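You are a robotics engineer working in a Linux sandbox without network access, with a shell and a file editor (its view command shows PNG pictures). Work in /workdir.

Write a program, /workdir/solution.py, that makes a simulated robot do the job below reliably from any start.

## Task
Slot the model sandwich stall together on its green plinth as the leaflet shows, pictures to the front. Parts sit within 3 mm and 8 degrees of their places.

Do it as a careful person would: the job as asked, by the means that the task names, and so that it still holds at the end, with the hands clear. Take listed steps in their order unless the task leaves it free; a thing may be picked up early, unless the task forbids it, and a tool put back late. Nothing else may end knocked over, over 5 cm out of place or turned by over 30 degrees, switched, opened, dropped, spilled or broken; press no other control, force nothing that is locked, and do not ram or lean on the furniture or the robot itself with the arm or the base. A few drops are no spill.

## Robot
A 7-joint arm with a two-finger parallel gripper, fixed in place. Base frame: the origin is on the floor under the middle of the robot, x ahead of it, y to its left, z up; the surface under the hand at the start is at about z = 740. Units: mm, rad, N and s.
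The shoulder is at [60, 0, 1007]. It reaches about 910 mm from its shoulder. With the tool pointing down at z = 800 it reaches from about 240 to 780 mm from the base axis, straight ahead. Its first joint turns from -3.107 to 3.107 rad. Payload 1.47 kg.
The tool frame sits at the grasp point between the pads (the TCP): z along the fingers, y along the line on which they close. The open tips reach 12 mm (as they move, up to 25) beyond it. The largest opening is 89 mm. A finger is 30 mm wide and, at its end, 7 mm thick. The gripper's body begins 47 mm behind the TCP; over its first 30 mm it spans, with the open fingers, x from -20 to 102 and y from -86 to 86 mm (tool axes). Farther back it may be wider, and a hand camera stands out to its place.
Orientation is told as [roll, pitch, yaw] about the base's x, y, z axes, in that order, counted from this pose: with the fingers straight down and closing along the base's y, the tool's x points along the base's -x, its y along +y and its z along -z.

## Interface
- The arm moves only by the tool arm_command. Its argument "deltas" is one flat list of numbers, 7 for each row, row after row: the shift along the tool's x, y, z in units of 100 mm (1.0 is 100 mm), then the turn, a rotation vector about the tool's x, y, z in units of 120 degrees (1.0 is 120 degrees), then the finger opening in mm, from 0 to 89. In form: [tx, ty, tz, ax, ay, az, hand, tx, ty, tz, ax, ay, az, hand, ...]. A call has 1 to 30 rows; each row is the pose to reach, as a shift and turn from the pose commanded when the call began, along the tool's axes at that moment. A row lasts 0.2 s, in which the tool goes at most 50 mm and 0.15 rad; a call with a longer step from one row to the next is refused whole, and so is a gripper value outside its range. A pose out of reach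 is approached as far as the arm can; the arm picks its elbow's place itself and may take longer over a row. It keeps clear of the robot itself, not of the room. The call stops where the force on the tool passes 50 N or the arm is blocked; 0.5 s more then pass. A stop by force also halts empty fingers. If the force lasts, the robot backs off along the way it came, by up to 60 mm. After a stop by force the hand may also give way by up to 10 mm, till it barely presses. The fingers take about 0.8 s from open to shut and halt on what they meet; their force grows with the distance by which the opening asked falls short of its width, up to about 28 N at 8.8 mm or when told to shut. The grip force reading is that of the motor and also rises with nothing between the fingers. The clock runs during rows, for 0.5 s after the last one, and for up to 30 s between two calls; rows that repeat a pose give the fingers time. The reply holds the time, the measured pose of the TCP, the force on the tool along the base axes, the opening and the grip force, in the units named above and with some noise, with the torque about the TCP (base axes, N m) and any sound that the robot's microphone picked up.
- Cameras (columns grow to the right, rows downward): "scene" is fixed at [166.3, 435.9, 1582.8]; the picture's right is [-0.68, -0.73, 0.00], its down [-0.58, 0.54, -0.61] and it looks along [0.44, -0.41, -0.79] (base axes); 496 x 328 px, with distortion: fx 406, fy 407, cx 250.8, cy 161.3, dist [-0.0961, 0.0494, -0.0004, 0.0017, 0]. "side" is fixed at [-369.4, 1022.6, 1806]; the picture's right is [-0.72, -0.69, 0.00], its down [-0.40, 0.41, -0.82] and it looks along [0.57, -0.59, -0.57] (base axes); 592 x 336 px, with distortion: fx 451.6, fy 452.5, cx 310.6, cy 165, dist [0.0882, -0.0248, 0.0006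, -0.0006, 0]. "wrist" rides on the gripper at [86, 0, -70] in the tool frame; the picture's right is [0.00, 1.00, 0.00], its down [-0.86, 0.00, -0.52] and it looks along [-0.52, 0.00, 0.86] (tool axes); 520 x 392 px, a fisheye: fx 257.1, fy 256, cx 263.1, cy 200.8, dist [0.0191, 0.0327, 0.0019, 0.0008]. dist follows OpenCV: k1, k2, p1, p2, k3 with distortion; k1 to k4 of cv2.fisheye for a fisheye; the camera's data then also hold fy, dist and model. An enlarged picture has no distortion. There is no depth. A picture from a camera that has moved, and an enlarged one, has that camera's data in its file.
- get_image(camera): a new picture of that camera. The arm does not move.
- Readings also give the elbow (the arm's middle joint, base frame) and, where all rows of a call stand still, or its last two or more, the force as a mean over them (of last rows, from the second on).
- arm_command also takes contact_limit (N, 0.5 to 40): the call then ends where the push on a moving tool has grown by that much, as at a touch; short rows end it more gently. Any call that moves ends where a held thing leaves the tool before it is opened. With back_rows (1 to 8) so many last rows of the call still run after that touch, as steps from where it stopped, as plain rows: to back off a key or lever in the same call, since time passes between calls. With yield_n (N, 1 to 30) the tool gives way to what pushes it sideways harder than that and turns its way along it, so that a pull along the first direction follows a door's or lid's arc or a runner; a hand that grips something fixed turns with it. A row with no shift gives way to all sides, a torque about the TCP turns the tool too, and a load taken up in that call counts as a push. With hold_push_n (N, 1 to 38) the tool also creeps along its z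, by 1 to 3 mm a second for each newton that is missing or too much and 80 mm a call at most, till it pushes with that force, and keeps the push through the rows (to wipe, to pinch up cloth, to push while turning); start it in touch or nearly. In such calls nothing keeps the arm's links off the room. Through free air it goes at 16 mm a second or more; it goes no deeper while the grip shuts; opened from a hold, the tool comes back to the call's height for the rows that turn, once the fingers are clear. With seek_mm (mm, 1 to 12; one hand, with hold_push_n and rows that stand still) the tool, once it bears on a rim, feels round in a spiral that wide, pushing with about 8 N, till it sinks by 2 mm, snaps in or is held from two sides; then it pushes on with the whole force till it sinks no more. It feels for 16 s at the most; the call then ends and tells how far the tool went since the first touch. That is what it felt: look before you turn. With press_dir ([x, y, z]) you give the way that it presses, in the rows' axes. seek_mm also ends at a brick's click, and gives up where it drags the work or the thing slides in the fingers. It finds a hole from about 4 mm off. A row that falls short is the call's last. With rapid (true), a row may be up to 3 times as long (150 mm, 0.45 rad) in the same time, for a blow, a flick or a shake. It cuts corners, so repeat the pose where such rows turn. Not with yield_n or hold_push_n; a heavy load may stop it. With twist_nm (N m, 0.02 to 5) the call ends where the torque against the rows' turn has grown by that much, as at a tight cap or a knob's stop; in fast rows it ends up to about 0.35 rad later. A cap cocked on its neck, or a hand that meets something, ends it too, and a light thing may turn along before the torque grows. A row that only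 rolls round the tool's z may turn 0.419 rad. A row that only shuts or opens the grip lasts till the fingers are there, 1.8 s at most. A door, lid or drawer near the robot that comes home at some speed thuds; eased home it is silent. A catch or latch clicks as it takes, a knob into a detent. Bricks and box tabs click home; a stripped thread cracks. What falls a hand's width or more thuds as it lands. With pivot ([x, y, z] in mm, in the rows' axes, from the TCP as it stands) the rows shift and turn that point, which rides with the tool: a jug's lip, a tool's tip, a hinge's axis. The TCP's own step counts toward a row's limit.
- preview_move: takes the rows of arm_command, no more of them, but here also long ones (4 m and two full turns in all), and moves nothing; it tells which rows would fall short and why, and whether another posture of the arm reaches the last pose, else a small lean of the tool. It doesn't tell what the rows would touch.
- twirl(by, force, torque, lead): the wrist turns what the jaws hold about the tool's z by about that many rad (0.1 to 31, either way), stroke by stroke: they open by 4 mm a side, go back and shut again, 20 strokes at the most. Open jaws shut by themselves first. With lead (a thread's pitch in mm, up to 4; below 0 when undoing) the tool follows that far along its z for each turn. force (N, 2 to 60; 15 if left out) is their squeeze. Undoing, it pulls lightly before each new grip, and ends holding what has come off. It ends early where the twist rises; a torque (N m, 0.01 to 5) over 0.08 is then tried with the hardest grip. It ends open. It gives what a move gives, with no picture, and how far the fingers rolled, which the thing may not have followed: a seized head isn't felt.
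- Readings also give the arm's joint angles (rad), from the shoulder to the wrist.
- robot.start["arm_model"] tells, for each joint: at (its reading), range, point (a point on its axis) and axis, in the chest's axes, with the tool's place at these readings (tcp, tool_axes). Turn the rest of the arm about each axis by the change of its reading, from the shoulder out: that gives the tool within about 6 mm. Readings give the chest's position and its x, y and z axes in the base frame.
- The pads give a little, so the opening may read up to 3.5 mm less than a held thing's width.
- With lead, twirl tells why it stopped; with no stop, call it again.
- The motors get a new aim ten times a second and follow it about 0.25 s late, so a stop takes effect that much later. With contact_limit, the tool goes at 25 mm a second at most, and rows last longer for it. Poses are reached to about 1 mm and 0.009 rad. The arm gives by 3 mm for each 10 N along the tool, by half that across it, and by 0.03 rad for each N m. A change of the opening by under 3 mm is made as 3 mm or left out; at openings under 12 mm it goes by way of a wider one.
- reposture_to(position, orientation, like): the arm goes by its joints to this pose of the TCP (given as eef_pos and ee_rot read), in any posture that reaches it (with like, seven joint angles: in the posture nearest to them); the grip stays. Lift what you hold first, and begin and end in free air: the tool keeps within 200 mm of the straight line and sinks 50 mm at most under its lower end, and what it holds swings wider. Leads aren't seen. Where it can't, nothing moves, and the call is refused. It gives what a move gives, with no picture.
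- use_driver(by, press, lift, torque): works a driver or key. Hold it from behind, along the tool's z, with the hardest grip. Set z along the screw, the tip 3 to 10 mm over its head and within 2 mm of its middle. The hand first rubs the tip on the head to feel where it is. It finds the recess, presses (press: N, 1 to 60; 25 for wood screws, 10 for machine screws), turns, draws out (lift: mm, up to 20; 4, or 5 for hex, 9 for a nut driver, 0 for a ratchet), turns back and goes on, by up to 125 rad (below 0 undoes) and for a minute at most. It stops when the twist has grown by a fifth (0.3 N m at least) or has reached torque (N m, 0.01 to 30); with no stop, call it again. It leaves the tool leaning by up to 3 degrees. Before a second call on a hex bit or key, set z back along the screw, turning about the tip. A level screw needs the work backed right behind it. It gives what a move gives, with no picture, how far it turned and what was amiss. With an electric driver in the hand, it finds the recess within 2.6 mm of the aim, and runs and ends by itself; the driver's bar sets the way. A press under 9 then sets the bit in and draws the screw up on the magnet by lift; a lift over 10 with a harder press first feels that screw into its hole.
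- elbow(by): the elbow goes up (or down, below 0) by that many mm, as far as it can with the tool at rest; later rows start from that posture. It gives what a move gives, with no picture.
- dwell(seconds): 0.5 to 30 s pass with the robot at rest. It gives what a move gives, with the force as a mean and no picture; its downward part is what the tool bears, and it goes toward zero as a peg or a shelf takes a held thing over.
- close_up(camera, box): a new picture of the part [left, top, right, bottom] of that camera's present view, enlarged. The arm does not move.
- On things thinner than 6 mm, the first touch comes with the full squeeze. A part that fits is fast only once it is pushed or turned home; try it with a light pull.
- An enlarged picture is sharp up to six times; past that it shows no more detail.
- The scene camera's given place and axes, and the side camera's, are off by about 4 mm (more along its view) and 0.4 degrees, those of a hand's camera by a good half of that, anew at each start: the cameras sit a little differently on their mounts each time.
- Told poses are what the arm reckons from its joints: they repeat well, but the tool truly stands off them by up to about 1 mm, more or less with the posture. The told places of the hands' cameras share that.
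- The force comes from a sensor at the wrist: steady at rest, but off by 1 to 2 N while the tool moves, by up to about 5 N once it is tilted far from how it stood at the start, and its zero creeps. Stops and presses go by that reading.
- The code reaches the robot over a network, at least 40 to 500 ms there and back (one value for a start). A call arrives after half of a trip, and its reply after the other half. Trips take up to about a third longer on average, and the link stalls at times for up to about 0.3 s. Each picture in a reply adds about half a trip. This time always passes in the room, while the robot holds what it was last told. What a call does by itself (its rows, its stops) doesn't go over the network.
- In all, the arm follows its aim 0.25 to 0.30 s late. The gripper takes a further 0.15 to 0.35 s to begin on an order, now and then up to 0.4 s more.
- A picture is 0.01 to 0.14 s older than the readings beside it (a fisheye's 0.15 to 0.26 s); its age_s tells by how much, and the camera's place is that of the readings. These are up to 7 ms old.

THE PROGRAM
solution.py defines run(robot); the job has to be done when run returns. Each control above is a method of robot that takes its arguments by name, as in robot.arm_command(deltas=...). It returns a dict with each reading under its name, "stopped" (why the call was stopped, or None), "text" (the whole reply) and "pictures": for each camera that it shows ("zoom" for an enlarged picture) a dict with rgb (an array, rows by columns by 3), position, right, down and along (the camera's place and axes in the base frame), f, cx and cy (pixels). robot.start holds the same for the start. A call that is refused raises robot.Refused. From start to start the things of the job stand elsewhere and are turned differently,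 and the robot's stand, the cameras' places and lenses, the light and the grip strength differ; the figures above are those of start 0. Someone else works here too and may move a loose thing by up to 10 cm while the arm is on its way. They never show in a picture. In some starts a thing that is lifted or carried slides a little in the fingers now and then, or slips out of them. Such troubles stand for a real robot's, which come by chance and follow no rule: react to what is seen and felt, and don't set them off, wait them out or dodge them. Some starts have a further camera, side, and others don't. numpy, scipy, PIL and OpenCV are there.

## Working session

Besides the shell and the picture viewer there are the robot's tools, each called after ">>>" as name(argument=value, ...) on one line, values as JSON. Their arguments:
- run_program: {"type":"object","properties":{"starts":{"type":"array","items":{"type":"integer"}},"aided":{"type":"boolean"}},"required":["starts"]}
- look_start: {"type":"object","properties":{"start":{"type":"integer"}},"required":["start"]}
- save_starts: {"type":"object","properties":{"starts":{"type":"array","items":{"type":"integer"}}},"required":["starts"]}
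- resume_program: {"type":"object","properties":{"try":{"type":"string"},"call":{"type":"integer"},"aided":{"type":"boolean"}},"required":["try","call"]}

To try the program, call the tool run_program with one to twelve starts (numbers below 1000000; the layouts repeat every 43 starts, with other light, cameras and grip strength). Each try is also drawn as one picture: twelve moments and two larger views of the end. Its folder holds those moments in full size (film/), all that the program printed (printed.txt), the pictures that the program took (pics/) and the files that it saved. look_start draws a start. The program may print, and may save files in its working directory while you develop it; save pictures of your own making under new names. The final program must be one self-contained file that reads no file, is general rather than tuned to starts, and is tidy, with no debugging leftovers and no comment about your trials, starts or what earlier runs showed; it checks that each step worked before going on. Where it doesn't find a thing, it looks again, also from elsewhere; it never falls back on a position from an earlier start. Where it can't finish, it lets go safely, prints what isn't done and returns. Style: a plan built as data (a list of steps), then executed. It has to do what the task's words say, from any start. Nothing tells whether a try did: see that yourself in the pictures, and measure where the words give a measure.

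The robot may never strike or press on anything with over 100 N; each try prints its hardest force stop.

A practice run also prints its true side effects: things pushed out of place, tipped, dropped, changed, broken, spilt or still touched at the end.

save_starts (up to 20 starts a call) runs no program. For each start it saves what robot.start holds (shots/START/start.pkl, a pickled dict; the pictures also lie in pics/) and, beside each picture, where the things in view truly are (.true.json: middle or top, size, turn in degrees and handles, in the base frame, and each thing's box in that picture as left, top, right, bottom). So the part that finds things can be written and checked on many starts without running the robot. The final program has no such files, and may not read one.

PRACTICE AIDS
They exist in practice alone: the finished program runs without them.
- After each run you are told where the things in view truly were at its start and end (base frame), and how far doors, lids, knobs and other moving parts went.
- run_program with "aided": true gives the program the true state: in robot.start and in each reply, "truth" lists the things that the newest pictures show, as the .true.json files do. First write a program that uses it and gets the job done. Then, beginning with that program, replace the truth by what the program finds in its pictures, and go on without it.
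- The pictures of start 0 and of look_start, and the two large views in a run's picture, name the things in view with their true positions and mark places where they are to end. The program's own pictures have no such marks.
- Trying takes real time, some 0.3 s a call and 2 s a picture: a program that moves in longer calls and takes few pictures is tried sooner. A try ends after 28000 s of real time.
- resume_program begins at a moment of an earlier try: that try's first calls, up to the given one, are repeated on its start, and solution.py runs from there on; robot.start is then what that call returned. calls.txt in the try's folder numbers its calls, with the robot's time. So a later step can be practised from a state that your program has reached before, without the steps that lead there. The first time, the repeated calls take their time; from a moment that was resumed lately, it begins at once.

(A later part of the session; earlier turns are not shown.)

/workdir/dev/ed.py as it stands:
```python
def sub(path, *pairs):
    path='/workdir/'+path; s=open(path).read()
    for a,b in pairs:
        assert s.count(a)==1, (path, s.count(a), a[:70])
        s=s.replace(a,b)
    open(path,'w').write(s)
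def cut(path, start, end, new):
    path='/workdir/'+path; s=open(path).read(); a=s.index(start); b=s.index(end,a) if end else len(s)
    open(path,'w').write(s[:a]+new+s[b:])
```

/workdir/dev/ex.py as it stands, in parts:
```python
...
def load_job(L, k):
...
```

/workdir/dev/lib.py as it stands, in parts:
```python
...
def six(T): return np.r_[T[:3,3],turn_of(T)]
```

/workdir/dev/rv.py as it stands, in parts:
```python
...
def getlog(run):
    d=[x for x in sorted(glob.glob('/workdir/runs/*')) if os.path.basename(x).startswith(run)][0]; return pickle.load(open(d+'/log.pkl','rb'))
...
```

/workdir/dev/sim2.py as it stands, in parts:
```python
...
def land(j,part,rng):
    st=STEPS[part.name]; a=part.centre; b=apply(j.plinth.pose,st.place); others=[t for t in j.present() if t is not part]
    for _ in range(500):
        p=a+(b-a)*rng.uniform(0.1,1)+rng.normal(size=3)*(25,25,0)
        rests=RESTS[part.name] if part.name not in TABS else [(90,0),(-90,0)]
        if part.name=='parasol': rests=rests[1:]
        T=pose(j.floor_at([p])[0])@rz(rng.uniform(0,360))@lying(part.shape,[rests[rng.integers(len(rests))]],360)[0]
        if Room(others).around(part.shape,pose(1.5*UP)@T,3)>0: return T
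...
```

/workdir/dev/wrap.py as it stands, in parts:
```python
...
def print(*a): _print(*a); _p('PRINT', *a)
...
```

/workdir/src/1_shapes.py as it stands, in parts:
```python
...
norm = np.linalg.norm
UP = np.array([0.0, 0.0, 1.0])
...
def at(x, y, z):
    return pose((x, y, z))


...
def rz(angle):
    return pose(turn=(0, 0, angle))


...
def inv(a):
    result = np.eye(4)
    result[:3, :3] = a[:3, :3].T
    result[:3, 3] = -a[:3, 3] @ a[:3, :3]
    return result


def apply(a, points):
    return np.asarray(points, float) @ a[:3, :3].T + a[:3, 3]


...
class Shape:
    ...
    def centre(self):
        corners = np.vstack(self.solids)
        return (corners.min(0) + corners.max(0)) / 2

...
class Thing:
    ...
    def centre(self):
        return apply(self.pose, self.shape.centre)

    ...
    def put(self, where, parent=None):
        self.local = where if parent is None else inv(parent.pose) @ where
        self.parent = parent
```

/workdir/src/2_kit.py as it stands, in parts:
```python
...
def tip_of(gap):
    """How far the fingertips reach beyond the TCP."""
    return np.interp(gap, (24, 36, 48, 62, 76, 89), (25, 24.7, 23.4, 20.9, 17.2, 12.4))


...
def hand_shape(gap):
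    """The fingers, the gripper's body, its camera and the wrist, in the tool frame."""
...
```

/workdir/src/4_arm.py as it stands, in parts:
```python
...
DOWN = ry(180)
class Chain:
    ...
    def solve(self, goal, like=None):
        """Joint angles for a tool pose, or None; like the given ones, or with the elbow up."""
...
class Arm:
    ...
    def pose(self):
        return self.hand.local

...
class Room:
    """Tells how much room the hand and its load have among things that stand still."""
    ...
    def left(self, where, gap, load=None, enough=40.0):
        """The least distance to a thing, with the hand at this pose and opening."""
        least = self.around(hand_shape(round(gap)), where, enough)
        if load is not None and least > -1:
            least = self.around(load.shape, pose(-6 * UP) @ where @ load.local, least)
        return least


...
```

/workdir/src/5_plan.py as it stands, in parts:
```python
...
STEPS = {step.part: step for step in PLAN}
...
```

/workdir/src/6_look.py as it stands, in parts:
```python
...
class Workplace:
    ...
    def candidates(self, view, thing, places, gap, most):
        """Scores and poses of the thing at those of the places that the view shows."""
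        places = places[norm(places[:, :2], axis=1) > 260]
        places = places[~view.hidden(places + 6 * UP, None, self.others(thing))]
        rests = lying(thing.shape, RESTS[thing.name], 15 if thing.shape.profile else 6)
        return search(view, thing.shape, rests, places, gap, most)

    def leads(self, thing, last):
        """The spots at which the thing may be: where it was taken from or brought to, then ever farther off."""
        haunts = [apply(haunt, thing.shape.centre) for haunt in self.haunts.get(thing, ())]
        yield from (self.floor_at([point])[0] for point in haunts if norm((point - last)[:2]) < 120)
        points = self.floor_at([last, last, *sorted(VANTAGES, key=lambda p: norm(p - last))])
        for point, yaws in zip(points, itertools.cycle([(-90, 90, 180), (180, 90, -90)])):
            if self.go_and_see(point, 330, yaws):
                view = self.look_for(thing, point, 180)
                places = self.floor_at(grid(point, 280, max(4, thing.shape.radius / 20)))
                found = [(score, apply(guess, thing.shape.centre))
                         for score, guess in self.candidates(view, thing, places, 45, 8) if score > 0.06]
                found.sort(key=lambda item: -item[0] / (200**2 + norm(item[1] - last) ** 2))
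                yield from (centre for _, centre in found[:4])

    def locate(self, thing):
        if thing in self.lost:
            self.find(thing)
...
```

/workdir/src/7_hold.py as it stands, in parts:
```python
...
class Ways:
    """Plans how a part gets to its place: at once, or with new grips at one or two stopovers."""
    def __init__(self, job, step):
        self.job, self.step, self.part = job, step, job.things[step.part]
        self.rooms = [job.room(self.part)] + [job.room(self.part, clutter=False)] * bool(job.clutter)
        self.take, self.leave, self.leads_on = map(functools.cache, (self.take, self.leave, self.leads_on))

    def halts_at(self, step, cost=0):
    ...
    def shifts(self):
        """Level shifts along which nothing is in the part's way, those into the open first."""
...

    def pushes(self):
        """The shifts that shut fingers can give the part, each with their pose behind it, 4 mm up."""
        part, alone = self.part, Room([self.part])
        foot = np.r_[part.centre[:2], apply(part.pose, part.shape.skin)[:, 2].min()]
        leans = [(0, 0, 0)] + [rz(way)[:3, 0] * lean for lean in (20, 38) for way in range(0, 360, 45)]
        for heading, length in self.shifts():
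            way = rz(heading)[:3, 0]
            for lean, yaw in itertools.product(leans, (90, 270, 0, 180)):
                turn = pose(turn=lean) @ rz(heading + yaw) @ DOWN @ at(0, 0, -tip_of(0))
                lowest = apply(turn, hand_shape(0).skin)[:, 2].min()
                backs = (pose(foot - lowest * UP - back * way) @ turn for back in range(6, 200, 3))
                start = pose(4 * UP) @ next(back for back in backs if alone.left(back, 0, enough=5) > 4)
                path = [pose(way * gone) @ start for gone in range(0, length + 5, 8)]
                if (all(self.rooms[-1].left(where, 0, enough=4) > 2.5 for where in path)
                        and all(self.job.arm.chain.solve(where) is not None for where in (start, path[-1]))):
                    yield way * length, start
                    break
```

```bash
cd /workdir; for f in wrap.py drop.py res.py ex.py sim2.py tr.sh ed.py lib.py; do echo "=== $f"; cat dev/$f; done; cat /tmp/cases.py; ls runs | tail -30
```

```text
=== wrap.py


# ======== development wrapper (never in the final file)
import pickle as _pk, time as _tm, traceback as _tb
np.set_printoptions(precision=2, suppress=True, linewidth=200)
_print = print
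_LOG = []; _S = {'n': 0, 't': 0}
def _six(T): return np.r_[T[:3, 3], turn_of(T)]
def _p(*a):
    with open('trace.txt', 'a') as f: _print(f"[{_S['n']} {_S['t']:.0f}]", *a, file=f)
def _snap(things, view): return {t.name: view.where(t).copy() for t in things if t.local is not None}
_fit0 = fit
def fit(views, shown, free, things):
    before = {t: t.local.copy() for t in free}
    things0 = things; things = list(things) + [t for t in shown if t not in things]
    pre = [(_snap(things + [v.camera], v)) for v in views]
    q = _fit0(views, shown, free, things0)
    k = len(_LOG)
    _LOG.append(dict(views=[v.idx for v in views], shown=[t.name for t in shown], free={t.name: s for t, s in free.items()},
                     pre=pre, post=[_snap(things + [v.camera], v) for v in views], q=q, call=_S['n']))
    _p(f"  fit#{k} v{[v.idx for v in views]} q={q:.2f}", *[f"{t.name}:{_six(inv(pose(pivot_of(t))) @ inv(before[t]) @ t.local @ pose(pivot_of(t)))}" for t in free])
    return q
_VIEWS = []
_vi = View.__init__
def _vinit(self, picture, camera, hand):
    _vi(self, picture, camera, hand); self.idx = len(_VIEWS)
    _VIEWS.append(dict(lens=dict(picture), camera=camera.name, campose=camera.pose.copy(), hand=hand.pose.copy(), gap=_S.get('gap', 89), truth=_S.get('truth'), call=_S['n']))
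View.__init__ = _vinit
def _truth(T):
    job = _S.get('job'); T = T['things'] if isinstance(T, dict) else T; out = []
    for t in T:
        if 'centre' not in t or 'yaw' not in t: continue
        c = np.array(t['centre'])
        near = [x for x in job.present() if x.name.split()[-1] in t['name'].split() and (x.name.split()[0] in t['name'] or 'side wall' in t['name'] and x.name != 'back wall')] if job else []
        if not near: continue
        x = min(near, key=lambda x: norm(x.centre - c)); e = x.centre - c
        if x is job.held or norm(e) > 3.5 and x.name != 'board': out.append(f"{x.name}{'*' * (x is job.held)} true{c} y{t['yaw']} t{t.get('tilt')} err{e.round(1)}")
    if out: _p('   TRUTH', '; '.join(out))
class _Robot:
    def __init__(s, r): s.r = r; s.start = r.start; s.Refused = r.Refused
    def __getattr__(s, name):
        f = getattr(s.r, name)
        def call(**k):
            _S['n'] += 1; L = f(**k)
            if 'time' in L: _S['t'] = L['time']
            if L.get('truth') and name == 'close_up': _truth(L['truth']); _S['truth'] = L['truth']
            if 'eef_pos' in L:
                _S['gap'] = L['finger_gap']; d = k.get('deltas', [0] * 7)
                _p('@' + name[:3], len(d) // 7, *[f'{a[:4]}={b}' for a, b in k.items() if a != 'deltas'], np.array(L['eef_pos']), np.degrees(L['ee_rot']).round(1), 'F', np.array(L['ft_force']), 'g', L['finger_gap'], L['grip_force'], 'j3', L['joint angles'][2], (L['stopped'] or '')[:60],
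                   ' | '.join(l for l in L['text'].split('\n') if not l.startswith(('time', 'eef', 'ee_', 'ft_', 'moment', 'finger_', 'grip_', 'joint', 'elbow', 'chest', 'mean', 'stopped', 'truth', 'stops so')))[:200])
            return L
        return call
def _trace(cls, name, show):
    f = getattr(cls, name)
    def g(self, *a, **k):
        _p('>>', name, *[getattr(x, 'part', getattr(x, 'name', '')) for x in a][:1]); t0 = _tm.process_time()
        r = f(self, *a, **k)
        if show: _p('<<', name, show(self, r, *a), f'cpu {_tm.process_time() - t0:.1f}')
        return r
    setattr(cls, name, g)
_trace(Workplace, 'calibrate', lambda s, r: (_six(inv(s.arm.mount) @ s.wrist.local), _six(s.plinth.pose)))
_trace(Job, 'fetch', lambda s, r, *a: r and (_six(s.grip.hand @ DOWN).round(0), s.grip.width, s.grip.by_edges))
_trace(Job, 'nudge', lambda s, r, st, part: part.centre)
_trace(Job, 'seat', lambda s, r, st, *a: (r, st.onto, st.place, turn_of(st.rest).round(0)))
_trace(Job, 'straighten', lambda s, r, *a: r)
_trace(Job, 'inspect', lambda s, r: '; '.join(f"{t.name} {(apply(t.local, t.shape.centre) - apply(s.place_of(t.name), t.shape.centre)).round(1)} {angle_between(t.pose[:3, 2], UP):.1f}" for t in s.fitted()))
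_lg = Job.let_go
def _letgo(self, where, *a): _p('   let go: off', _six(inv(where) @ self.held.pose)); return _lg(self, where, *a)
Job.let_go = _letgo
for _n in ('pick', 'put_down', 'check', 'recover', 'sight'): _trace(Job, _n, None)
_trace(Workplace, 'find', lambda s, r, t, *g: (t.centre, round(angle_between(t.pose[:3, 2], UP)), [(c.centre[:2].round(), round(c.shape.radius)) for c in s.clutter]))
_trace(Workplace, 'examine', lambda s, r, t, p, *g: (p, round(r[0], 2), r[1] is not None and apply(r[1], t.shape.centre)))
_cr = Workplace.credence
def _cred(self, views, thing, q): r = _cr(self, views, thing, q); _p(f'    fit# credence {r:.2f}', thing.centre, round(angle_between(thing.pose[:3, 2], UP))); return r
Workplace.credence = _cred
_pt = pattern
def pattern(view, thing, others): r = _pt(view, thing, others); _p('    PATTERN', thing.name, view.idx, np.round(r, 3)); return r
def print(*a): _print(*a); _p('PRINT', *a)
_ji = Job.__init__
def _jinit(self, robot): _ji(self, robot); _S['job'] = self
Job.__init__ = _jinit
_fi = Job.feel_in
def _feel(self, step, part, turn, *a):
    rd = self.arm.read; skin = apply(step.rest, part.shape.skin)
    lead = skin[skin[:, 2] < skin[:, 2].min() + 0.5].mean(0) if step.depth < 30 else 36 * UP
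    def read(L): rd(L); _p('    off' + '!' * bool(L['stopped']), _six(pose(-lead) @ step.rest @ inv(self.goal_of(step, turn)) @ part.pose @ inv(step.rest) @ pose(lead)))
    self.arm.read = read
    try: return _fi(self, step, part, turn, *a)
    finally: del self.arm.read
Job.feel_in = _feel
_SNAPS = []
def _state(job):
    arm = job.arm
    return dict(call=_S['n'], things={n: (t.local is not None and t.local.copy(), t.parent and t.parent.name) for n, t in job.things.items()},
                lost=[t.name for t in job.lost], held=job.held and job.held.name, grip=job.grip and vars(job.grip), haunts={t.name: list(h) for t, h in job.haunts.items()},
                clutter=[c.shape.solids for c in job.clutter], hand=arm.pose.copy(), joints=arm.joints.copy(), gap=arm.gap, opening=arm.opening, wrist=job.wrist.local.copy(),
                trim=arm.trim, scene=arm.cameras['scene'].local, earlier=[(v.idx, {t.name: p for t, p in v.known.items()}) for v in job.earlier])
def _resume(robot, run, k):
    import glob
    L = _pk.load(open(sorted(glob.glob(f'/workdir/runs/{run}*'))[0] + '/log.pkl', 'rb')); s = L['snaps'][k]; now = robot.start
    robot.start = _S['start'] = L['start']; job = Job(robot); arm = job.arm; T = job.things | {'hand': job.hand, 'surroundings': job.backdrop, 'backdrop': job.backdrop}
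    for n, (loc, par) in s['things'].items(): T[n].local = None if loc is False else loc; T[n].parent = T.get(par)
    job.lost = {T[n] for n in s['lost']}; job.held = T.get(s['held']); job.grip = s['grip'] and Grip(**s['grip'])
    job.haunts = {T[n]: h for n, h in s['haunts'].items()}; job.clutter = [Thing('clutter', Shape(c), np.eye(4)) for c in s['clutter']]
    arm.opening = s['opening']; job.wrist.local = s['wrist']; arm.trim = s.get('trim', np.eye(4)); arm.cameras['scene'].local = s.get('scene', arm.cameras['scene'].local)
    for i, known in s.get('earlier', []):
        v = View(L['views'][i]['lens'], job.wrist, job.hand); v.known = {T[n]: p for n, p in known.items()}; v.hand_shape = hand_shape(round(L['views'][i]['gap'])); job.earlier.append(v)
    arm.hand.local = s['hand']; arm.read(robot.dwell(seconds=0.5)); return job
def _snapshot(name):
    f = getattr(Job, name)
    def g(self, *a, **k):
        _SNAPS.append(_state(self) | dict(what=name)); _p(f'snap#{len(_SNAPS) - 1}', name); return f(self, *a, **k)
    setattr(Job, name, g)
for _n in ('fetch', 'deliver', 'inspect', 'withdraw'): _snapshot(_n)
_run0 = run
def run(robot):
    try: _run0(_Robot(robot))
    except BaseException: _print(_tb.format_exc()[-300:]); _p(_tb.format_exc())
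    finally:
        _pk.dump(dict(fits=_LOG, views=_VIEWS, snaps=_SNAPS, start={k: v for k, v in _S.get('start', robot.start).items() if k != 'truth'}), open('log.pkl', 'wb')); print('calls', _S['n'], 'time', _S['t'], 'pics', len(_VIEWS), 'cpu', round(_tm.process_time()))
=== drop.py

_DROP = dict(p=0.3, parts=None, left=3, seed=0)
def _inject(job, part, rng):
    arm = job.arm; f0 = arm.follow
    def follow(path, **k):
        del arm.follow
        far = [k for k, p in enumerate(path) if k and norm((p - path[0])[:2, 3]) > 8] or [len(path) - 1]
        n = max(0, rng.choice(far) - 2); a = max(0, n - 6)
        if a: f0(path[:a], rest=0)
        back, deltas = inv(arm.pose), []
        for k in range(a, min(len(path), n + 5)):
            step = back @ path[k]; deltas += [*step[:3, 3] / 100, *turn_of(step) / 120, arm.gap + 4 if k >= n else 0]
        arm.read(arm.robot.arm_command(deltas=[float(d) for d in deltas]))
        _p('INJECT DROP', part.name, part.centre); arm.fingers(0); arm.stopped = 'dropped for practice'; return False
    arm.follow = follow
def _rng(job): return _DROP.setdefault('rng', np.random.default_rng(int(abs(job.arm.lenses['scene']['f'] * 1000 + _DROP['seed']))))
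_seat0 = Job.deliver
def _seat(self, step, part):
    rng = _rng(self)
    if (part.name in _DROP['parts'] if _DROP['parts'] else rng.random() < _DROP['p']) and _DROP['left'] > 0 and part.name not in _DROP.setdefault('done', set()):
        _DROP['left'] -= 1; _DROP['done'].add(part.name); _inject(self, part, rng)
    return _seat0(self, step, part)
Job.deliver = _seat
=== res.py

def run(robot):
    import re, glob
    here = np.array(robot.dwell(seconds=0.5)['eef_pos']); found = []
    for name, call, more in CASES:
        pos = snap = None
        for l in open(glob.glob(f'/workdir/runs/{name}')[0] + '/trace.txt'):
            m = re.match(r'\[(\d+) \d+\] (.*)', l)
            if not m: continue
            if int(m[1]) > call: break
            if m[2].startswith('@'): pos = np.array(re.search(r'\[([^\]]*)\]', m[2])[1].split(), float)
            if m[2].startswith('snap#') and 'withdraw' not in m[2]: snap = int(m[2].split()[0][5:]), int(m[1])
        found.append((norm(pos - here), name, call, more, snap))
    _, name, call, more, (k, at_call) = min(found)
    job = _resume(robot, name, k); print('resumed', name, k)
    if at_call < call: job.recover()
    left = [s for s in PLAN if job.things[s.part].parent is not job.plinth]
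    job.doubt = True
    for step in left[:more]:
        if not job.persist(job.do, step): print('FAILED', step.part); break
    else: job.persist(job.inspect)
    job.persist(job.withdraw)
=== ex.py
# offline replay of examine():  job, views = replay(RUN, snap#, [view idx], name)
from rv import *
def load_job(L, k):
    s = L['snaps'][k]
    class R: start = L['start']
    job = Job(R); arm = job.arm; T = job.things | {'hand': job.hand, 'surroundings': job.backdrop, 'backdrop': job.backdrop}
    for n, (loc, par) in s['things'].items(): T[n].local = None if loc is False else loc; T[n].parent = T.get(par)
    job.lost = {T[n] for n in s['lost']}; job.held = T.get(s['held']); job.grip = s['grip'] and Grip(**{k: v for k, v in s['grip'].items() if k != 'by_edges'})
    job.haunts = {T[n]: h for n, h in s['haunts'].items()}; job.clutter = [Thing('clutter', Shape(c), np.eye(4)) for c in s['clutter']]
    arm.hand.local = s['hand']; arm.joints = s['joints']; arm.gap = s['gap']; arm.opening = s['opening']; job.wrist.local = s['wrist']; arm.hand.shape = hand_shape(round(arm.gap))
    for i, known in s.get('earlier', []):
        v = View(L['views'][i]['lens'], job.wrist, job.hand); v.known = {T[n]: p for n, p in known.items()}; v.hand_shape = hand_shape(round(L['views'][i]['gap'])); job.earlier.append(v)
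    return job
def view_of(job, L, i, thing=None, point=None):
    d = L['views'][i]; job.hand.local = d['hand']; job.hand.shape = hand_shape(round(d['gap'])); v = View(d['lens'], job.wrist, job.hand)
    if thing: v.alike = likeness(v, thing, point, job.others(thing), [o for o in job.earlier if thing in o.known])
    return v
def grey(a): return np.ascontiguousarray(np.repeat((np.clip(a, 0, 1) * 255).astype(np.uint8)[::-1, ::-1, None], 3, 2))
=== sim2.py
# kinematic dry run of drop recovery: python3 sim2.py N seed [parts]
from lib import *
from sim import Fake
import collections, os
def setup(n, k, rng):
    r=Fake(n); j=Job(r); c=[t for t in truth(n) if t['name']=='model chalkboard'][0]['centre']
    j.board.put(at(c[0]+80,c[1]+145,756)@rz(-90))
    for name,p in HOLDERS.items(): j.things[name].put(j.board.pose@at(*p),None if name=='plinth' else j.board)
    for st in PLAN[:k]: j.things[st.part].put(j.plinth.pose@at(*st.place)@rz(st.turns[0]),j.plinth)
    j.fit=lambda *a,**k:1.0; j.arm.look=lambda *a,**k:None; j.overview=lambda *a:None; j.inspect=lambda:None; j.sight=lambda *a:None; j.check=lambda *a:None; j.measure_held=lambda *a:None
    j.arm.raise_elbow=lambda:None
    j.feel_in=lambda step,part,turn: j.arm.line(j.goal_of(step,turn)@inv(part.local))
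    j.reach_down=lambda way,grip: j.arm.shift(way*0.95)
    return r,j
def land(j,part,rng):
    st=STEPS[part.name]; a=part.centre; b=apply(j.plinth.pose,st.place); others=[t for t in j.present() if t is not part]
    for _ in range(500):
        p=a+(b-a)*rng.uniform(0.1,1)+rng.normal(size=3)*(25,25,0)
        rests=RESTS[part.name] if part.name not in TABS else [(90,0),(-90,0)]
        if part.name=='parasol': rests=rests[1:]
        T=pose(j.floor_at([p])[0])@rz(rng.uniform(0,360))@lying(part.shape,[rests[rng.integers(len(rests))]],360)[0]
        if Room(others).around(part.shape,pose(1.5*UP)@T,3)>0: return T
def settle(j,part):
    if part.centre[2]>j.floor_at([part.centre])[0][2]+5 and part.name in TABS and abs(part.pose[2,1])<0.2: return
    best=min(((apart(T,part.pose)[1],i,T) for i,T in enumerate(lying(part.shape,RESTS[part.name]+[(-90,0)]*(part.name in TABS),3))))[2]
    part.put(pose(j.floor_at([part.centre])[0])@best)
if __name__=='__main__':
  N,seed=int(sys.argv[1]),int(sys.argv[2]); names=[s.part for s in PLAN if len(sys.argv)<4 or any(a in s.part for a in sys.argv[3:])]
  for name in names:
    res=collections.Counter(); t0=time.time()
    for i in range(N):
        rng=np.random.default_rng([seed,i,len(name)]); n=int(rng.integers(43)); st=STEPS[name]; r,j=setup(n,PLAN.index(st),rng); part=j.things[name]
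        part.put(land(j,part,rng)); T0=part.pose; log=[]
        if os.environ.get('I') and i!=int(os.environ['I']): continue
        j.go_and_see(part.centre,230)
        def find(t): settle(j,t); j.lost.discard(t); j.go_and_see(t.centre,230,(180,135,-135)); t.name=='counter' and j.tell_face([],t,None)
        j.find=find; pk,lg=j.pick,j.let_go
        def pick(p,g): r.width=g.width; log.append('E' if g.by_edges else 'F'); pk(p,g)
        def let_go(w,parent=None): log.append({None:'d',j.board:'p',j.plinth:'!'}[parent]); lg(w,parent); os.environ.get('I') and print(log[-2:],six(inv(j.board.pose)@w).round(0),'grip',six(j.grip.hand).round(0),r.q)
        j.pick,j.let_go=pick,let_go; nd=j.nudge
        def nudge(st,p): r.width=0; c=p.centre; nd(st,p); log.append('N'); os.environ.get('I') and print('nudge',c,p.centre)
        j.nudge=nudge
        if os.environ.get('V'):
            tv=j.travel
            def travel(g,*a): t0=time.time(); ok=tv(g,*a); print('  travel',ok,six(g).round(0),round(time.time()-t0,1),'t',round(time.time()-t00),r.q,flush=True); return ok
            j.travel=travel; t00=time.time()
        if name=='counter': j.tell_face([],part,None)
        try: j.do(st)
        except Trouble as e: log.append('<'+str(e)[:22]+'>'); print('   ',name,'layout',n,'i',i,six(inv(j.board.pose)@T0).round(0),apply(inv(j.board.pose),apply(T0,part.shape.centre)).round(0),''.join(log))
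        res[''.join(log)]+=1
    print(name,dict(res),round(time.time()-t0),flush=True)
=== tr.sh
#!/bin/bash
# tr.sh RUN [from-regex] [n] : short trace
grep -v "fit#" /workdir/runs/$1/trace.txt | grep -v "    off" | awk "/${2:-INJECT|left the tool}/{f=1} f" | grep -v ">> choose\|>> examine\|choose None" | cut -c1-170 | { if [ "$4" = a ]; then cat; else grep -v "@arm"; fi; } | head -${3:-60}
=== ed.py
def sub(path, *pairs):
    path='/workdir/'+path; s=open(path).read()
    for a,b in pairs:
        assert s.count(a)==1, (path, s.count(a), a[:70])
        s=s.replace(a,b)
    open(path,'w').write(s)
def cut(path, start, end, new):
    path='/workdir/'+path; s=open(path).read(); a=s.index(start); b=s.index(end,a) if end else len(s)
    open(path,'w').write(s[:a]+new+s[b:])
=== lib.py
import sys,glob,pickle,time
sys.path.insert(0,'/workdir/dev'); sys.path.insert(0,'/workdir')
for _f in sorted(glob.glob('/workdir/src/[0-9]*.py')): exec(compile(open(_f).read(),_f,'exec'))
from show import load,pic,mosaic
from tru import truth
np.set_printoptions(precision=2,suppress=True,linewidth=170)
def overlay(view,shown,things,scale=1):
    im=cv2.resize(view.rgb.astype(np.uint8),None,fx=scale,fy=scale,interpolation=cv2.INTER_CUBIC)
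    for t in shown:
        p,w,d=view.marks(t,things,400)
        if not len(p): continue
        o,s,g=view.edges_across(p,w,d,4); wt=matches(o,s,np.zeros(len(p)),2.0)[0]
        for u,k in zip(view.project(p),wt):
            cv2.circle(im,tuple(np.rint(((u+.5)*scale-.5)*16).astype(int)),18,(0,255,255) if k>.3 else (255,0,255),-1,cv2.LINE_AA,4)
    return im
def six(T): return np.r_[T[:3,3],turn_of(T)]
CASES = [('033_start10', 197, 1), ('033_start16', 133, 1), ('033_start21', 238, 1), ('033_start23', 404, 1), ('033_start26', 232, 1), ('033_start4', 186, 1), ('033_start41', 136, 1)]
028_start16
028_start4
029_start11
029_start13
029_start14
029_start24
029_start29
029_start3
029_start7
029_start8
030_start2
031_start14
032_start14
033_start10
033_start16
033_start2
033_start21
033_start23
033_start26
033_start3
033_start30
033_start32
033_start4
033_start40
033_start41
034_start10
035_start10
036_start10
037_start10
038_start16
```

```bash
cd /workdir; dev/tr.sh 037_start10 "snap" 60; ls runs/037_start10 runs/037_start10/pics | head -40
```

```text
[2 475] snap#0 inspect
[2 475] >> inspect
[6 484] << inspect back wall [-0.6  0.1 -0.2] 0.8; left wall [-0.3  0.9  0.6] 0.6; right wall [0.1 0.9 0.4] 0.2; dotted panel [-0.3  0.1  0. ] 0.1; counter [-0.4  0.1  0.
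[6 484] snap#1 fetch
[6 484] >> fetch sign
[6 484] << fetch False cpu 1.4
[6 484] >> nudge sign
[6 484] PRINT Trouble: there is no way to hold the sign.
[6 484] >> recover
[9 501] PRINT FAILED sign
[9 501] snap#2 withdraw
[10 507] PRINT calls 10 time 507.0 pics 7 cpu 14
runs/037_start10:
calls.txt
film
film.png
log.pkl
pics
printed.txt
solution.py
trace.txt

runs/037_start10/pics:
236_zoom.json
236_zoom.png
240_zoom.json
240_zoom.png
242_zoom.json
242_zoom.png
```

```bash
cd /workdir/dev; export OMP_NUM_THREADS=1 OPENBLAS_NUM_THREADS=1; cat > /tmp/t.py <<'E'
import sys; sys.path.insert(0,'/workdir/dev')
from ex import *
L=getlog('037_start10'); L['start']=getlog('033_start10')['start']
j=load_job(L,1); part=j.things['sign']; st=STEPS['sign']
print(six(inv(j.board.pose)@part.pose), apply(inv(j.board.pose),part.centre), apply(inv(j.plinth.pose),part.centre))
w=Ways(j,st); print(w.shifts())
t0=time.time()
for s,p in w.pushes(): print(s,six(p))
print(time.time()-t0)
E
python3 /tmp/t.py; sed -n 1,12p rv.py
```

```text
[-138.64  -48.73    1.91  -90.81   -0.12    0.33] [-138.7   -37.73    1.76] [-138.26    5.    -14.24]
[(150, 100), (180, 100), (120, 100), (150, 60), (120, 60), (150, 30), (120, 30), (180, 60), (180, 30), (90, 30), (90, 100), (90, 60), (60, 30)]
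5.858121633529663
# python3 dev/rv.py RUN cols size fit#...   overlays of logged fits
from lib import *
import os
def getlog(run):
    d=[x for x in sorted(glob.glob('/workdir/runs/*')) if os.path.basename(x).startswith(run)][0]; return pickle.load(open(d+'/log.pkl','rb'))
def rebuild(L,k,when='post',vi=-1):
    f=L['fits'][k]; v=L['views'][f['views'][vi]]; P=f[when][vi]
    hand=Thing('hand',hand_shape(round(v['gap']*2)/2),v['hand']); cam=Thing(v['camera'],None,P[v['camera']])
    T={n:Thing(n,SHAPES[n],p.copy()) for n,p in P.items() if n in SHAPES}; T['hand']=hand
    return View(v['lens'],cam,hand),T,f
if __name__=='__main__':
    L=getlog(sys.argv[1]); ims=[]
```

View /workdir/runs/037_start10/film.png

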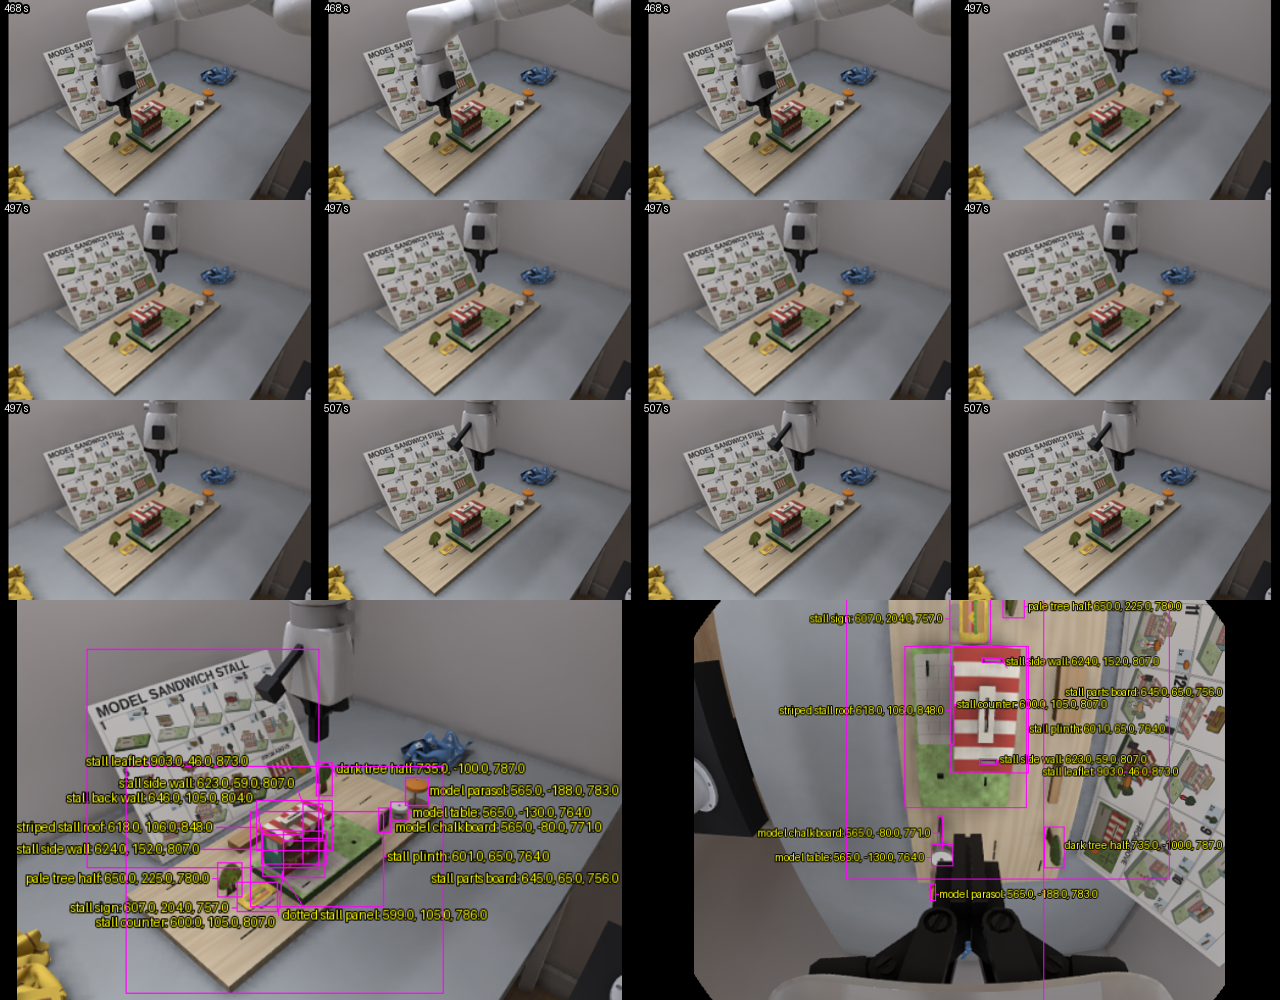

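```bash
cd /workdir/dev; export OMP_NUM_THREADS=1 OPENBLAS_NUM_THREADS=1; cat > /tmp/e.py <<'E'
import sys; sys.path.insert(0,'/workdir/dev')
from ed import *
cut('src/7_hold.py','    def pushes(self):',None,'''    def behind(self, heading, offset):
        """The poses, 4 mm up, in which shut fingers have room behind the part, that far off its middle."""
        part, alone, way = self.part, Room([self.part]), rz(heading)[:3, 0]
        skin = apply(part.pose, part.shape.skin)
        foot = np.r_[part.centre[:2], skin[:, 2].min()] + offset * np.ptp(skin @ np.cross(UP, way)) * np.cross(UP, way)
        leans = [(0, 0, 0)] + [rz(side)[:3, 0] * lean for lean in (15, 28, 40) for side in range(0, 360, 45)]
        starts = []
        for lean, yaw in itertools.product(leans, (90, 270, 0, 180)):
            turn = pose(turn=lean) @ rz(heading + yaw) @ DOWN @ at(0, 0, -tip_of(0))
            start = pose(foot - apply(turn, hand_shape(0).skin)[:, 2].min() * UP) @ turn
            while (free := alone.left(start, 0, enough=4)) < 2.5:
                start = pose(-way * (3 - free)) @ start
            if self.rooms[-1].left(pose(4 * UP) @ start, 0, enough=3) > 2:
                starts.append(pose(4 * UP) @ start)
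        return starts

    def pushes(self):
        """The shifts that shut fingers can give the part, each with their pose behind it."""
        for offset, (heading, length) in itertools.product((0, 0.2, -0.2, 0.35, -0.35), self.shifts()):
            way = rz(heading)[:3, 0]
            for start in self.behind(heading, offset):
                path = [pose(way * gone) @ start for gone in range(0, length + 5, 8)]
                if (all(self.rooms[-1].left(where, 0, enough=3) > 2 for where in path)
                        and all(self.job.arm.chain.solve(where) is not None for where in (start, path[-1]))):
                    yield way * length, start
                    break
''')
sub('src/7_hold.py',('''        self.take, self.leave, self.leads_on = map(functools.cache, (self.take, self.leave, self.leads_on))
''','''        for name in ("take", "leave", "leads_on", "behind"):
            setattr(self, name, functools.cache(getattr(self, name)))
'''))
sub('src/6_look.py',('''                found.sort(key=lambda item: -item[0] / (200**2 + norm(item[1] - last) ** 2))
                yield from (centre for _, centre in found[:4])
''','''                found.sort(key=lambda item: -item[0] / (200**2 + norm(item[1] - last) ** 2))
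                spots = [spot for k, (_, spot) in enumerate(found)
                         if all(norm(spot - better) > 30 for _, better in found[:k])]
                yield from spots[:3]
'''),("self.candidates(view, thing, places, 45, 8)","self.candidates(view, thing, places, 45, 12)"))
E
python3 /tmp/e.py && python3 /tmp/t.py
```

```text
[-138.64  -48.73    1.91  -90.81   -0.12    0.33] [-138.7   -37.73    1.76] [-138.26    5.    -14.24]
[(150, 100), (180, 100), (120, 100), (150, 60), (120, 60), (150, 30), (120, 30), (180, 60), (180, 30), (90, 30), (90, 100), (90, 60), (60, 30)]
[-100.    0.    0.] [625.09 214.36 788.19  98.99  98.99  -0.  ]
[-60.   0.   0.] [625.09 214.36 788.19  98.99  98.99  -0.  ]
[-30.   0.   0.] [625.09 214.36 788.19  98.99  98.99  -0.  ]
[15.   25.98  0.  ] [ 572.46  188.19  789.03 -162.29   43.49  -40.46]
[ 0. 30.  0.] [579.73 191.04 788.19 147.21  -0.    37.89]
[  0. 100.   0.] [579.73 191.04 788.19 147.21  -0.    37.89]
[ 0. 60.  0.] [579.73 191.04 788.19 147.21  -0.    37.89]
[15.   25.98  0.  ] [572.58 191.59 787.3  159.78 -42.81   5.64]
[-100.    0.    0.] [623.84 236.1  788.19  98.99  98.99  -0.  ]
[-60.   0.   0.] [623.84 236.1  788.19  98.99  98.99  -0.  ]
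[-30.   0.   0.] [623.84 236.1  788.19  98.99  98.99  -0.  ]
10.080315351486206
```

```bash
cd /workdir; export OMP_NUM_THREADS=1 OPENBLAS_NUM_THREADS=1; python3 - <<'E'
import sys; sys.path.insert(0,'/workdir/dev')
from ed import *
sub('dev/sim2.py',("        part.put(land(j,part,rng)); T0=part.pose; log=[]\n","        T0=land(j,part,rng); log=[]\n        if T0 is None: continue\n        part.put(T0)\n"),("for _ in range(500):","for _ in range(1500):"))
E
cat dev/res.py /tmp/cases.py > /tmp/r.py; ./build.sh /tmp/r.py; (cd dev; nohup python3 sim2.py 8 1 roof sign tree table parasol chalk > /tmp/sim2a.txt 2>&1 &)
```

```text
2265 solution.py
```

>>> resume_program(try="033_start10", call=197, aided=true)

```text
start 10: the program ran to its end; ended at 662 s after 76 calls; force stops 0; side effects: none; picture: runs/039_start10/film.png
truly, at the start (base frame, mm): stall back wall middle [735.0, 265.0, 788.0], turned -90.0 degrees; stall side wall middle [650.0, 305.0, 791.0], turned -90.0 degrees; stall side wall middle [735.0, -175.0, 791.0], turned -90.0 degrees; dotted stall panel middle [650.0, -135.0, 770.0], turned -90.0 degrees; model chalkboard middle [565.0, -80.0, 771.0], turned -90.0 degrees; dark tree half middle [735.0, -100.0, 787.0], turned -90.0 degrees; stall counter middle [730.0, -10.0, 769.0], turned -90.0 degrees; striped stall roof middle [729.0, 117.0, 774.0], turned -90.0 degrees; stall sign middle [565.0, 265.0, 767.0], turned -90.0 degrees; pale tree half middle [650.0, 225.0, 780.0], turned -90.0 degrees; model table middle [565.0, -130.0, 764.0], turned -90.0 degrees; model parasol middle [565.0, -188.0, 783.0], turned -90.0 degrees; stall plinth middle [600.0, 65.0, 764.0], turned -90.0 degrees
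truly, at the end (base frame, mm): stall back wall middle [647.0, 105.0, 804.0], turned -90.0 degrees; stall side wall middle [624.0, 152.0, 807.0], turned -1.0 degrees; stall side wall middle [623.0, 59.0, 807.0], turned 179.0 degrees; dotted stall panel middle [599.0, 105.0, 786.0], turned -91.0 degrees; model chalkboard middle [565.0, -80.0, 771.0], turned -90.0 degrees; dark tree half middle [735.0, -100.0, 787.0], turned -90.0 degrees; stall counter middle [600.0, 105.0, 807.0], turned -91.0 degrees; striped stall roof middle [619.0, 105.0, 848.0], turned -90.0 degrees; stall sign middle [620.0, 106.0, 870.0], turned -90.0 degrees; pale tree half middle [650.0, 225.0, 780.0], turned -90.0 degrees; model table middle [565.0, -130.0, 764.0], turned -90.0 degrees; model parasol middle [565.0, -188.0, 783.0], turned -90.0 degrees; stall plinth middle [601.0, 65.0, 764.0], turned -91.0 degrees; stall parts board middle [645.0, 65.0, 756.0], turned -90.0 degrees; stall leaflet middle [903.0, 46.0, 873.0], turned -90.0 degrees
resumed 033_start10 16
calls 76 time 661.8 pics 27 cpu 37
```

```bash
cd /workdir; dev/tr.sh 039_start10 "snap" 130 a; cat /tmp/sim2a.txt
```

```text
[2 475] snap#0 inspect
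[2 475] >> inspect
[3 478] @arm 12 [609.7  79.6 999.1] [  -0.1  -10.2 -120.2] F [-0.1  0.2 -0.1] g 0.0 21.5 j3 0.201  
[5 483] @arm 20 [609.1  49.1 998.7] [ -0.1 -10.4 120.1] F [-0.1  0.2  0.2] g 0.0 21.3 j3 -0.054  
[6 483] << inspect back wall [-0.8  0.1 -0.2] 0.8; left wall [-0.4  1.   0.7] 0.6; right wall [-0.1  1.   0.5] 0.2; dotted panel [-0.3  0.1  0. ] 0.1; counter [-0.4  0.1 
[6 483] snap#1 fetch
[6 483] >> fetch sign
[6 483] << fetch False cpu 0.7
[6 483] >> nudge sign
[7 501] @arm 30 [608.5 232.7 818.3] [ 31.1 -27.  -98. ] F [-0.2  0.3  0.2] g 0.0 21.6 j3 0.185  
[8 502] @arm 1 [607.5 231.7 818.6] [ 30.3 -27.  -97.2] F [-0.1  0.2  0.3] g 0.0 21.4 j3 0.188  
[9 505] @arm 9 cont=3 [625.3 214.3 787.3] [ 30.5 -27.  -97.6] F [-0.4  0.2  0.3] g 0.0 21.1 j3 0.154  
[10 507] @arm 7 cont=2 [625.2 214.3 784.2] [ 30.5 -27.  -97.6] F [ 0.1 -0.1  0.7] g 0.0 21.4 j3 0.152 stopped in row 5: the force on the tool changed by as much a 
[11 508] @arm 3 [625.1 214.5 785.3] [ 30.5 -27.  -97.6] F [0.2 0.1 0.1] g 0.0 21.9 j3 0.152  
[12 510] @arm 23 cont=3 [598.9 214.4 785.5] [ 30.4 -27.  -97.6] F [-0.2  0.2  0.2] g 0.0 22.0 j3 0.157 stopped in row 7: the force on the tool changed by as much a 
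[13 511] @arm 3 [602.9 214.6 788.8] [ 30.5 -26.9 -97.6] F [-0.3  0.3 -0.1] g 0.0 21.4 j3 0.157  
[14 514] @arm 8 cont=6 [584.4 232.9 819. ] [ 30.5 -26.9 -97.6] F [-0.2  0.1  0. ] g 0.0 21.3 j3 0.19  
[14 514] << nudge [583.67 203.09 757.81] cpu 9.2
[14 514] >> find sign
[15 517] @arm 12 [583.5 207.5 953.6] [  0.1 -12.1 -90.4] F [ 0.2  0.2 -0.1] g 0.0 21.2 j3 0.346  
[17 522] @arm 16 [588.  203.2 953.7] [  0.  -12.1 179.9] F [ 0.1 -0.3  0. ] g 0.0 21.5 j3 0.141  
[18 522] << examine (array([583.67, 203.09, 756.05]), np.float64(0.86), array([582.01, 202.01, 758.44])) cpu 6.5
[18 522]     PATTERN sign 7 [0.26 0.91]
[18 522]     PATTERN sign 8 [0.26 0.92]
[19 522] << find (array([582.01, 202.01, 758.44]), 91, []) cpu 6.7
[19 522] snap#2 inspect
[19 522] >> inspect
[20 532] @arm 12 [609.1  79.5 998.3] [   0.    -9.7 -119.9] F [-0.2  0.2  0.2] g 0.0 21.6 j3 0.209  
[22 537] @arm 21 [608.6  49.  999.1] [ -0.2 -10.2 119.9] F [-0.1  0.   0.3] g 0.0 21.9 j3 -0.047  
[23 537] << inspect back wall [-0.9  0.1 -0.2] 0.2; left wall [-0.4  1.   0.8] 0.6; right wall [-0.1  1.   0.6] 0.2; dotted panel [-0.3  0.1  0. ] 0.1; counter [-0.4  0.1
[23 537] snap#3 fetch
[23 537] >> fetch sign
[23 537] >> pick sign
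[24 547] @arm 28 [573.9 249.2 875.7] [  2.3 -42.4 -80.8] F [-0.3  0.6  0.3] g 44.0 0.1 j3 0.267  
[25 549] @arm 6 [572.2 258.6 818.6] [ -0.9 -44.5 -73.9] F [-0.1  0.5  0.1] g 44.0 0.0 j3 0.255  
[27 551] @arm 5 cont=5 [578.4 235.5 793.4] [ -0.1 -44.9 -74.6] F [-0.1  0.1  0.2] g 44.0 0.1 j3 0.236  
[28 553] @arm 3 cont=5 [580.1 232.  789.3] [ -0.1 -44.9 -74.2] F [-0.2  0.5  0.3] g 44.0 0.0 j3 0.232  
[29 554] @arm 8 cont=2 [580.  232.3 784.2] [ -0.2 -44.9 -74.1] F [-0.1  0.2  0.9] g 44.0 0.6 j3 0.23 stopped in row 6: the force on the tool changed by as much a 
[30 556] @arm 3 [580.  232.3 784.2] [ -0.1 -44.9 -74.2] F [0.  0.2 0.4] g 44.0 0.0 j3 0.23  
[31 558] @arm 4 [579.9 232.8 785. ] [ -0.2 -44.9 -74.2] F [-0.5  0.5  2.8] g 31.4 13.6 j3 0.23  
[32 560] @arm 8 cont=12 [579.9 232.7 807.6] [ -0.1 -44.9 -74.2] F [-0.1  0.5  0.2] g 31.4 14.1 j3 0.236  
[33 562] @arm 5 cont=3 [584.8 238.1 808.4] [ -0.1 -44.9 -74.2] F [0.  0.5 0.4] g 31.4 14.0 j3 0.234  
[33 562] << fetch (array([-30., -32.,  16.,  85., -35., -35.]), 32, np.True_) cpu 1.9
[33 562] snap#4 deliver
[33 562] >> put_down sign
[34 568] @arm 20 [410.6 172.1 825.4] [  0.2  -4.9 -60.2] F [ 0.1 -0.1  0. ] g 31.4 13.2 j3 0.426  
[35 569] @arm 4 [409.7 171.7 812.5] [  0.2  -4.9 -60.2] F [0.  0.2 0.1] g 31.4 13.3 j3 0.424  
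[36 569]    TRUTH sign* true[408. 165. 772.] y-61.0 t90 err[ 0.5 -0.9  0.9]
[37 569]    TRUTH sign* true[408. 165. 772.] y-61.0 t90 err[ 0.2 -1.1  0.7]
[38 573] @arm 11 cont=2 [409.6 172.2 790.8] [  0.   -4.5 -60.2] F [-0.3  0.4  1.3] g 31.4 13.5 j3 0.412  
[38 573]    let go: off [6.44 7.87 0.   0.06 0.84 0.39]
[39 575] @arm 4 [409.4 172.1 790.7] [  0.   -4.5 -60.2] F [-0.1  0.1  0.3] g 44.0 0.1 j3 0.412  
[40 578] @arm 8 cont=6 [408.  174.7 830.6] [  0.   -4.4 -60.2] F [-0.2  0.3  0.1] g 44.0 0.1 j3 0.428  
[40 578] >> find sign
[41 580] @arm 7 [407.9 170.4 891.1] [  0.  -12.3 -89.8] F [-0.1  0.4  0.3] g 44.0 0.1 j3 0.471  
[43 585] @arm 16 [411.5 164.  890.9] [   0.1  -12.  -180. ] F [-0.2  0.2  0.4] g 44.0 0.0 j3 0.414  
[44 585] << examine (array([407.35, 164.75, 740.05]), np.float64(0.85), array([407.59, 164.12, 742.47])) cpu 4.4
[44 585]     PATTERN sign 15 [0.3  0.88]
[44 585]     PATTERN sign 16 [0.3  0.89]
[45 585] << find (array([407.59, 164.12, 742.47]), 90, []) cpu 4.6
[45 585] snap#5 inspect
[45 585] >> inspect
[46 592] @arm 11 [608.   78.6 998.5] [  -0.1   -9.5 -120. ] F [-0.1  0.2  0.1] g 44.0 0.0 j3 0.414  
[48 597] @arm 20 [609.1  49.5 999.1] [  0.1 -10.  119.9] F [-0.1  0.   0.1] g 44.0 0.0 j3 0.133  
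[49 597] << inspect back wall [-1.1  0.1 -0.2] 0.1; left wall [-0.4  1.1  0.7] 0.6; right wall [0.1 1.  0.6] 0.1; dotted panel [-0.3  0.1  0. ] 0.1; counter [-0.4  0.1  0
[49 597] snap#6 fetch
[49 597] >> fetch sign
[49 597] >> pick sign
[50 604] @arm 20 [442.4 183.2 802. ] [  -0.2  -38.1 -150.3] F [-0.2  0.7  0.2] g 74.0 0.1 j3 0.415  
[52 607] @arm 5 cont=5 [424.  172.7 775.4] [  -0.2  -38.1 -150.3] F [-0.1  0.6  0.3] g 74.0 0.1 j3 0.41  
[53 609] @arm 3 cont=5 [420.7 171.  770.6] [  -0.1  -38.6 -149.9] F [0.1 0.3 0.4] g 74.0 0.0 j3 0.408  
[54 610] @arm 8 cont=2 [421.  171.  764.8] [  -0.1  -38.5 -149.9] F [-0.3  0.2  1.2] g 74.0 0.1 j3 0.405 stopped in row 6: the force on the tool changed by as much a 
[55 612] @arm 3 [421.9 171.7 765.8] [  -0.1  -38.6 -149.9] F [0.1 0.6 0.3] g 74.0 0.0 j3 0.405  
[56 614] @arm 4 [422.2 171.9 766.3] [  -0.2  -38.5 -149.9] F [0.2 0.3 0.3] g 61.4 13.2 j3 0.405  
[57 616] @arm 8 cont=12 [421.8 172.2 790.1] [  -0.2  -38.5 -149.9] F [0.1 0.5 0.4] g 61.4 14.3 j3 0.414  
[57 616] << fetch (array([  0., -29.,  26.,  41.,  41., -83.]), 62, np.True_) cpu 0.9
[57 616] snap#7 deliver
[57 616] >> seat sign
[58 623] @arm 30 [628.7  95.2 959.7] [  13.5   56.9 -175.1] F [-0.1  0.1  0.1] g 61.4 13.7 j3 0.099  
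[59 625] @arm 7 [584.5 104.7 912.2] [ -0.2  51.9 178.9] F [-0.3 -0.1 -0.1] g 61.4 12.9 j3 0.103  
[59 625] >> sight sign
[60 625]    TRUTH sign* true[608. 106. 895.] y-91.0 t0 err[ 0.8 -1.6  0.9]
[61 625]    TRUTH sign* true[608. 106. 895.] y-91.0 t0 err[ 0.9 -1.7  0.8]
[62 628] @arm 5 cont=4 [596.  103.9 908.3] [  0.3  51.6 179.8] F [ 0.   0.2 -0.2] g 61.4 13.4 j3 0.099  
[63 630] @arm 3 cont=4 [595.2 103.6 908.4] [ -0.3  51.2 179.3] F [-0.1  0.1 -0.1] g 61.4 14.0 j3 0.098  
[64 631] @arm 3 cont=4 [596.  104.4 908.4] [ -0.3  51.2 179.4] F [-0.1 -0.1 -0.1] g 61.4 13.8 j3 0.098  
[65 632] @arm 3 cont=4 [595.8 102.7 909.5] [ -0.3  51.2 179.3] F [-0.1  0.1 -0.2] g 61.4 13.9 j3 0.096  
[66 633] @arm 3 cont=4 [595.2 103.5 908.5] [ -0.3  51.2 179.4] F [-0.1 -0.1 -0.1] g 61.4 13.4 j3 0.098  
[67 636] @arm 9 cont=4 [596.5 104.4 888.4] [ -0.2  51.3 179.4] F [0.4 0.2 1.2] g 61.4 13.5 j3 0.127 stopped in row 9: the force on the tool changed by as much a 
[67 636]    let go: off [-0.65  0.87  0.78 -0.17 -0.11  0.05]
[68 638] @arm 4 [595.2 104.7 888.5] [ -0.2  51.3 179.4] F [-0.1  0.2  0. ] g 74.0 0.1 j3 0.127  
[69 641] @arm 8 cont=6 [564.6 104.8 913.2] [ -0.2  51.3 179.4] F [ 0.  -0.1 -0.1] g 74.0 0.1 j3 0.119  
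[69 641] << seat (True, ('roof',), (-40, 17.5, 87.5), array([0., 0., 0.])) cpu 1.2
[69 641] >> check sign
[71 641] snap#8 inspect
[71 641] >> inspect
[72 649] @arm 30 [610.8  77.9 998.9] [  -0.2   -9.6 -119.8] F [-0.1  0.3  0. ] g 74.0 0.1 j3 0.36  
[74 654] @arm 21 [611.1  48.3 999.1] [ -0.2 -10.1 119.9] F [0.2 0.1 0.1] g 74.0 0.1 j3 0.082  
[75 654] << inspect back wall [-1.4  0.3 -0.2] 0.4; left wall [-0.3  0.3  0.6] 0.4; right wall [0.1 0.7 0.5] 0.1; dotted panel [-0.3  0.1  0. ] 0.1; counter [-0.4  0.1  0
[75 654] snap#9 withdraw
[76 662] @arm 25 [ 600.3   64.9 1012.7] [  0.   -0.1 -89.8] F [0.  0.3 0. ] g 74.0 0.0 j3 0.353  
[76 662] PRINT calls 76 time 661.8 pics 27 cpu 37
    roof layout 7 i 0 [-46. -83.  21.  -9.   0.  -0.] [-46. -84.  23.] N<there is no way to hol>
    roof layout 39 i 1 [-68. -93.  30.  25. 178.   0.] [-69. -94.  27.] N<there is no way to hol>
    roof layout 41 i 6 [ -88.   14.   21.   -5.   10. -129.] [-88.  14.  23.] <there is no way to hol>
roof {'N<there is no way to hol>': 2, 'EdF!': 3, '<there is no way to hol>': 1, 'NF!': 1} 45
sign {'E!': 3, 'EpF!': 3, 'EdEpF!': 1, 'EdE!': 1} 42
dark tree {'E!F!': 1, 'EdE!F!': 6, 'E!': 1} 171
```

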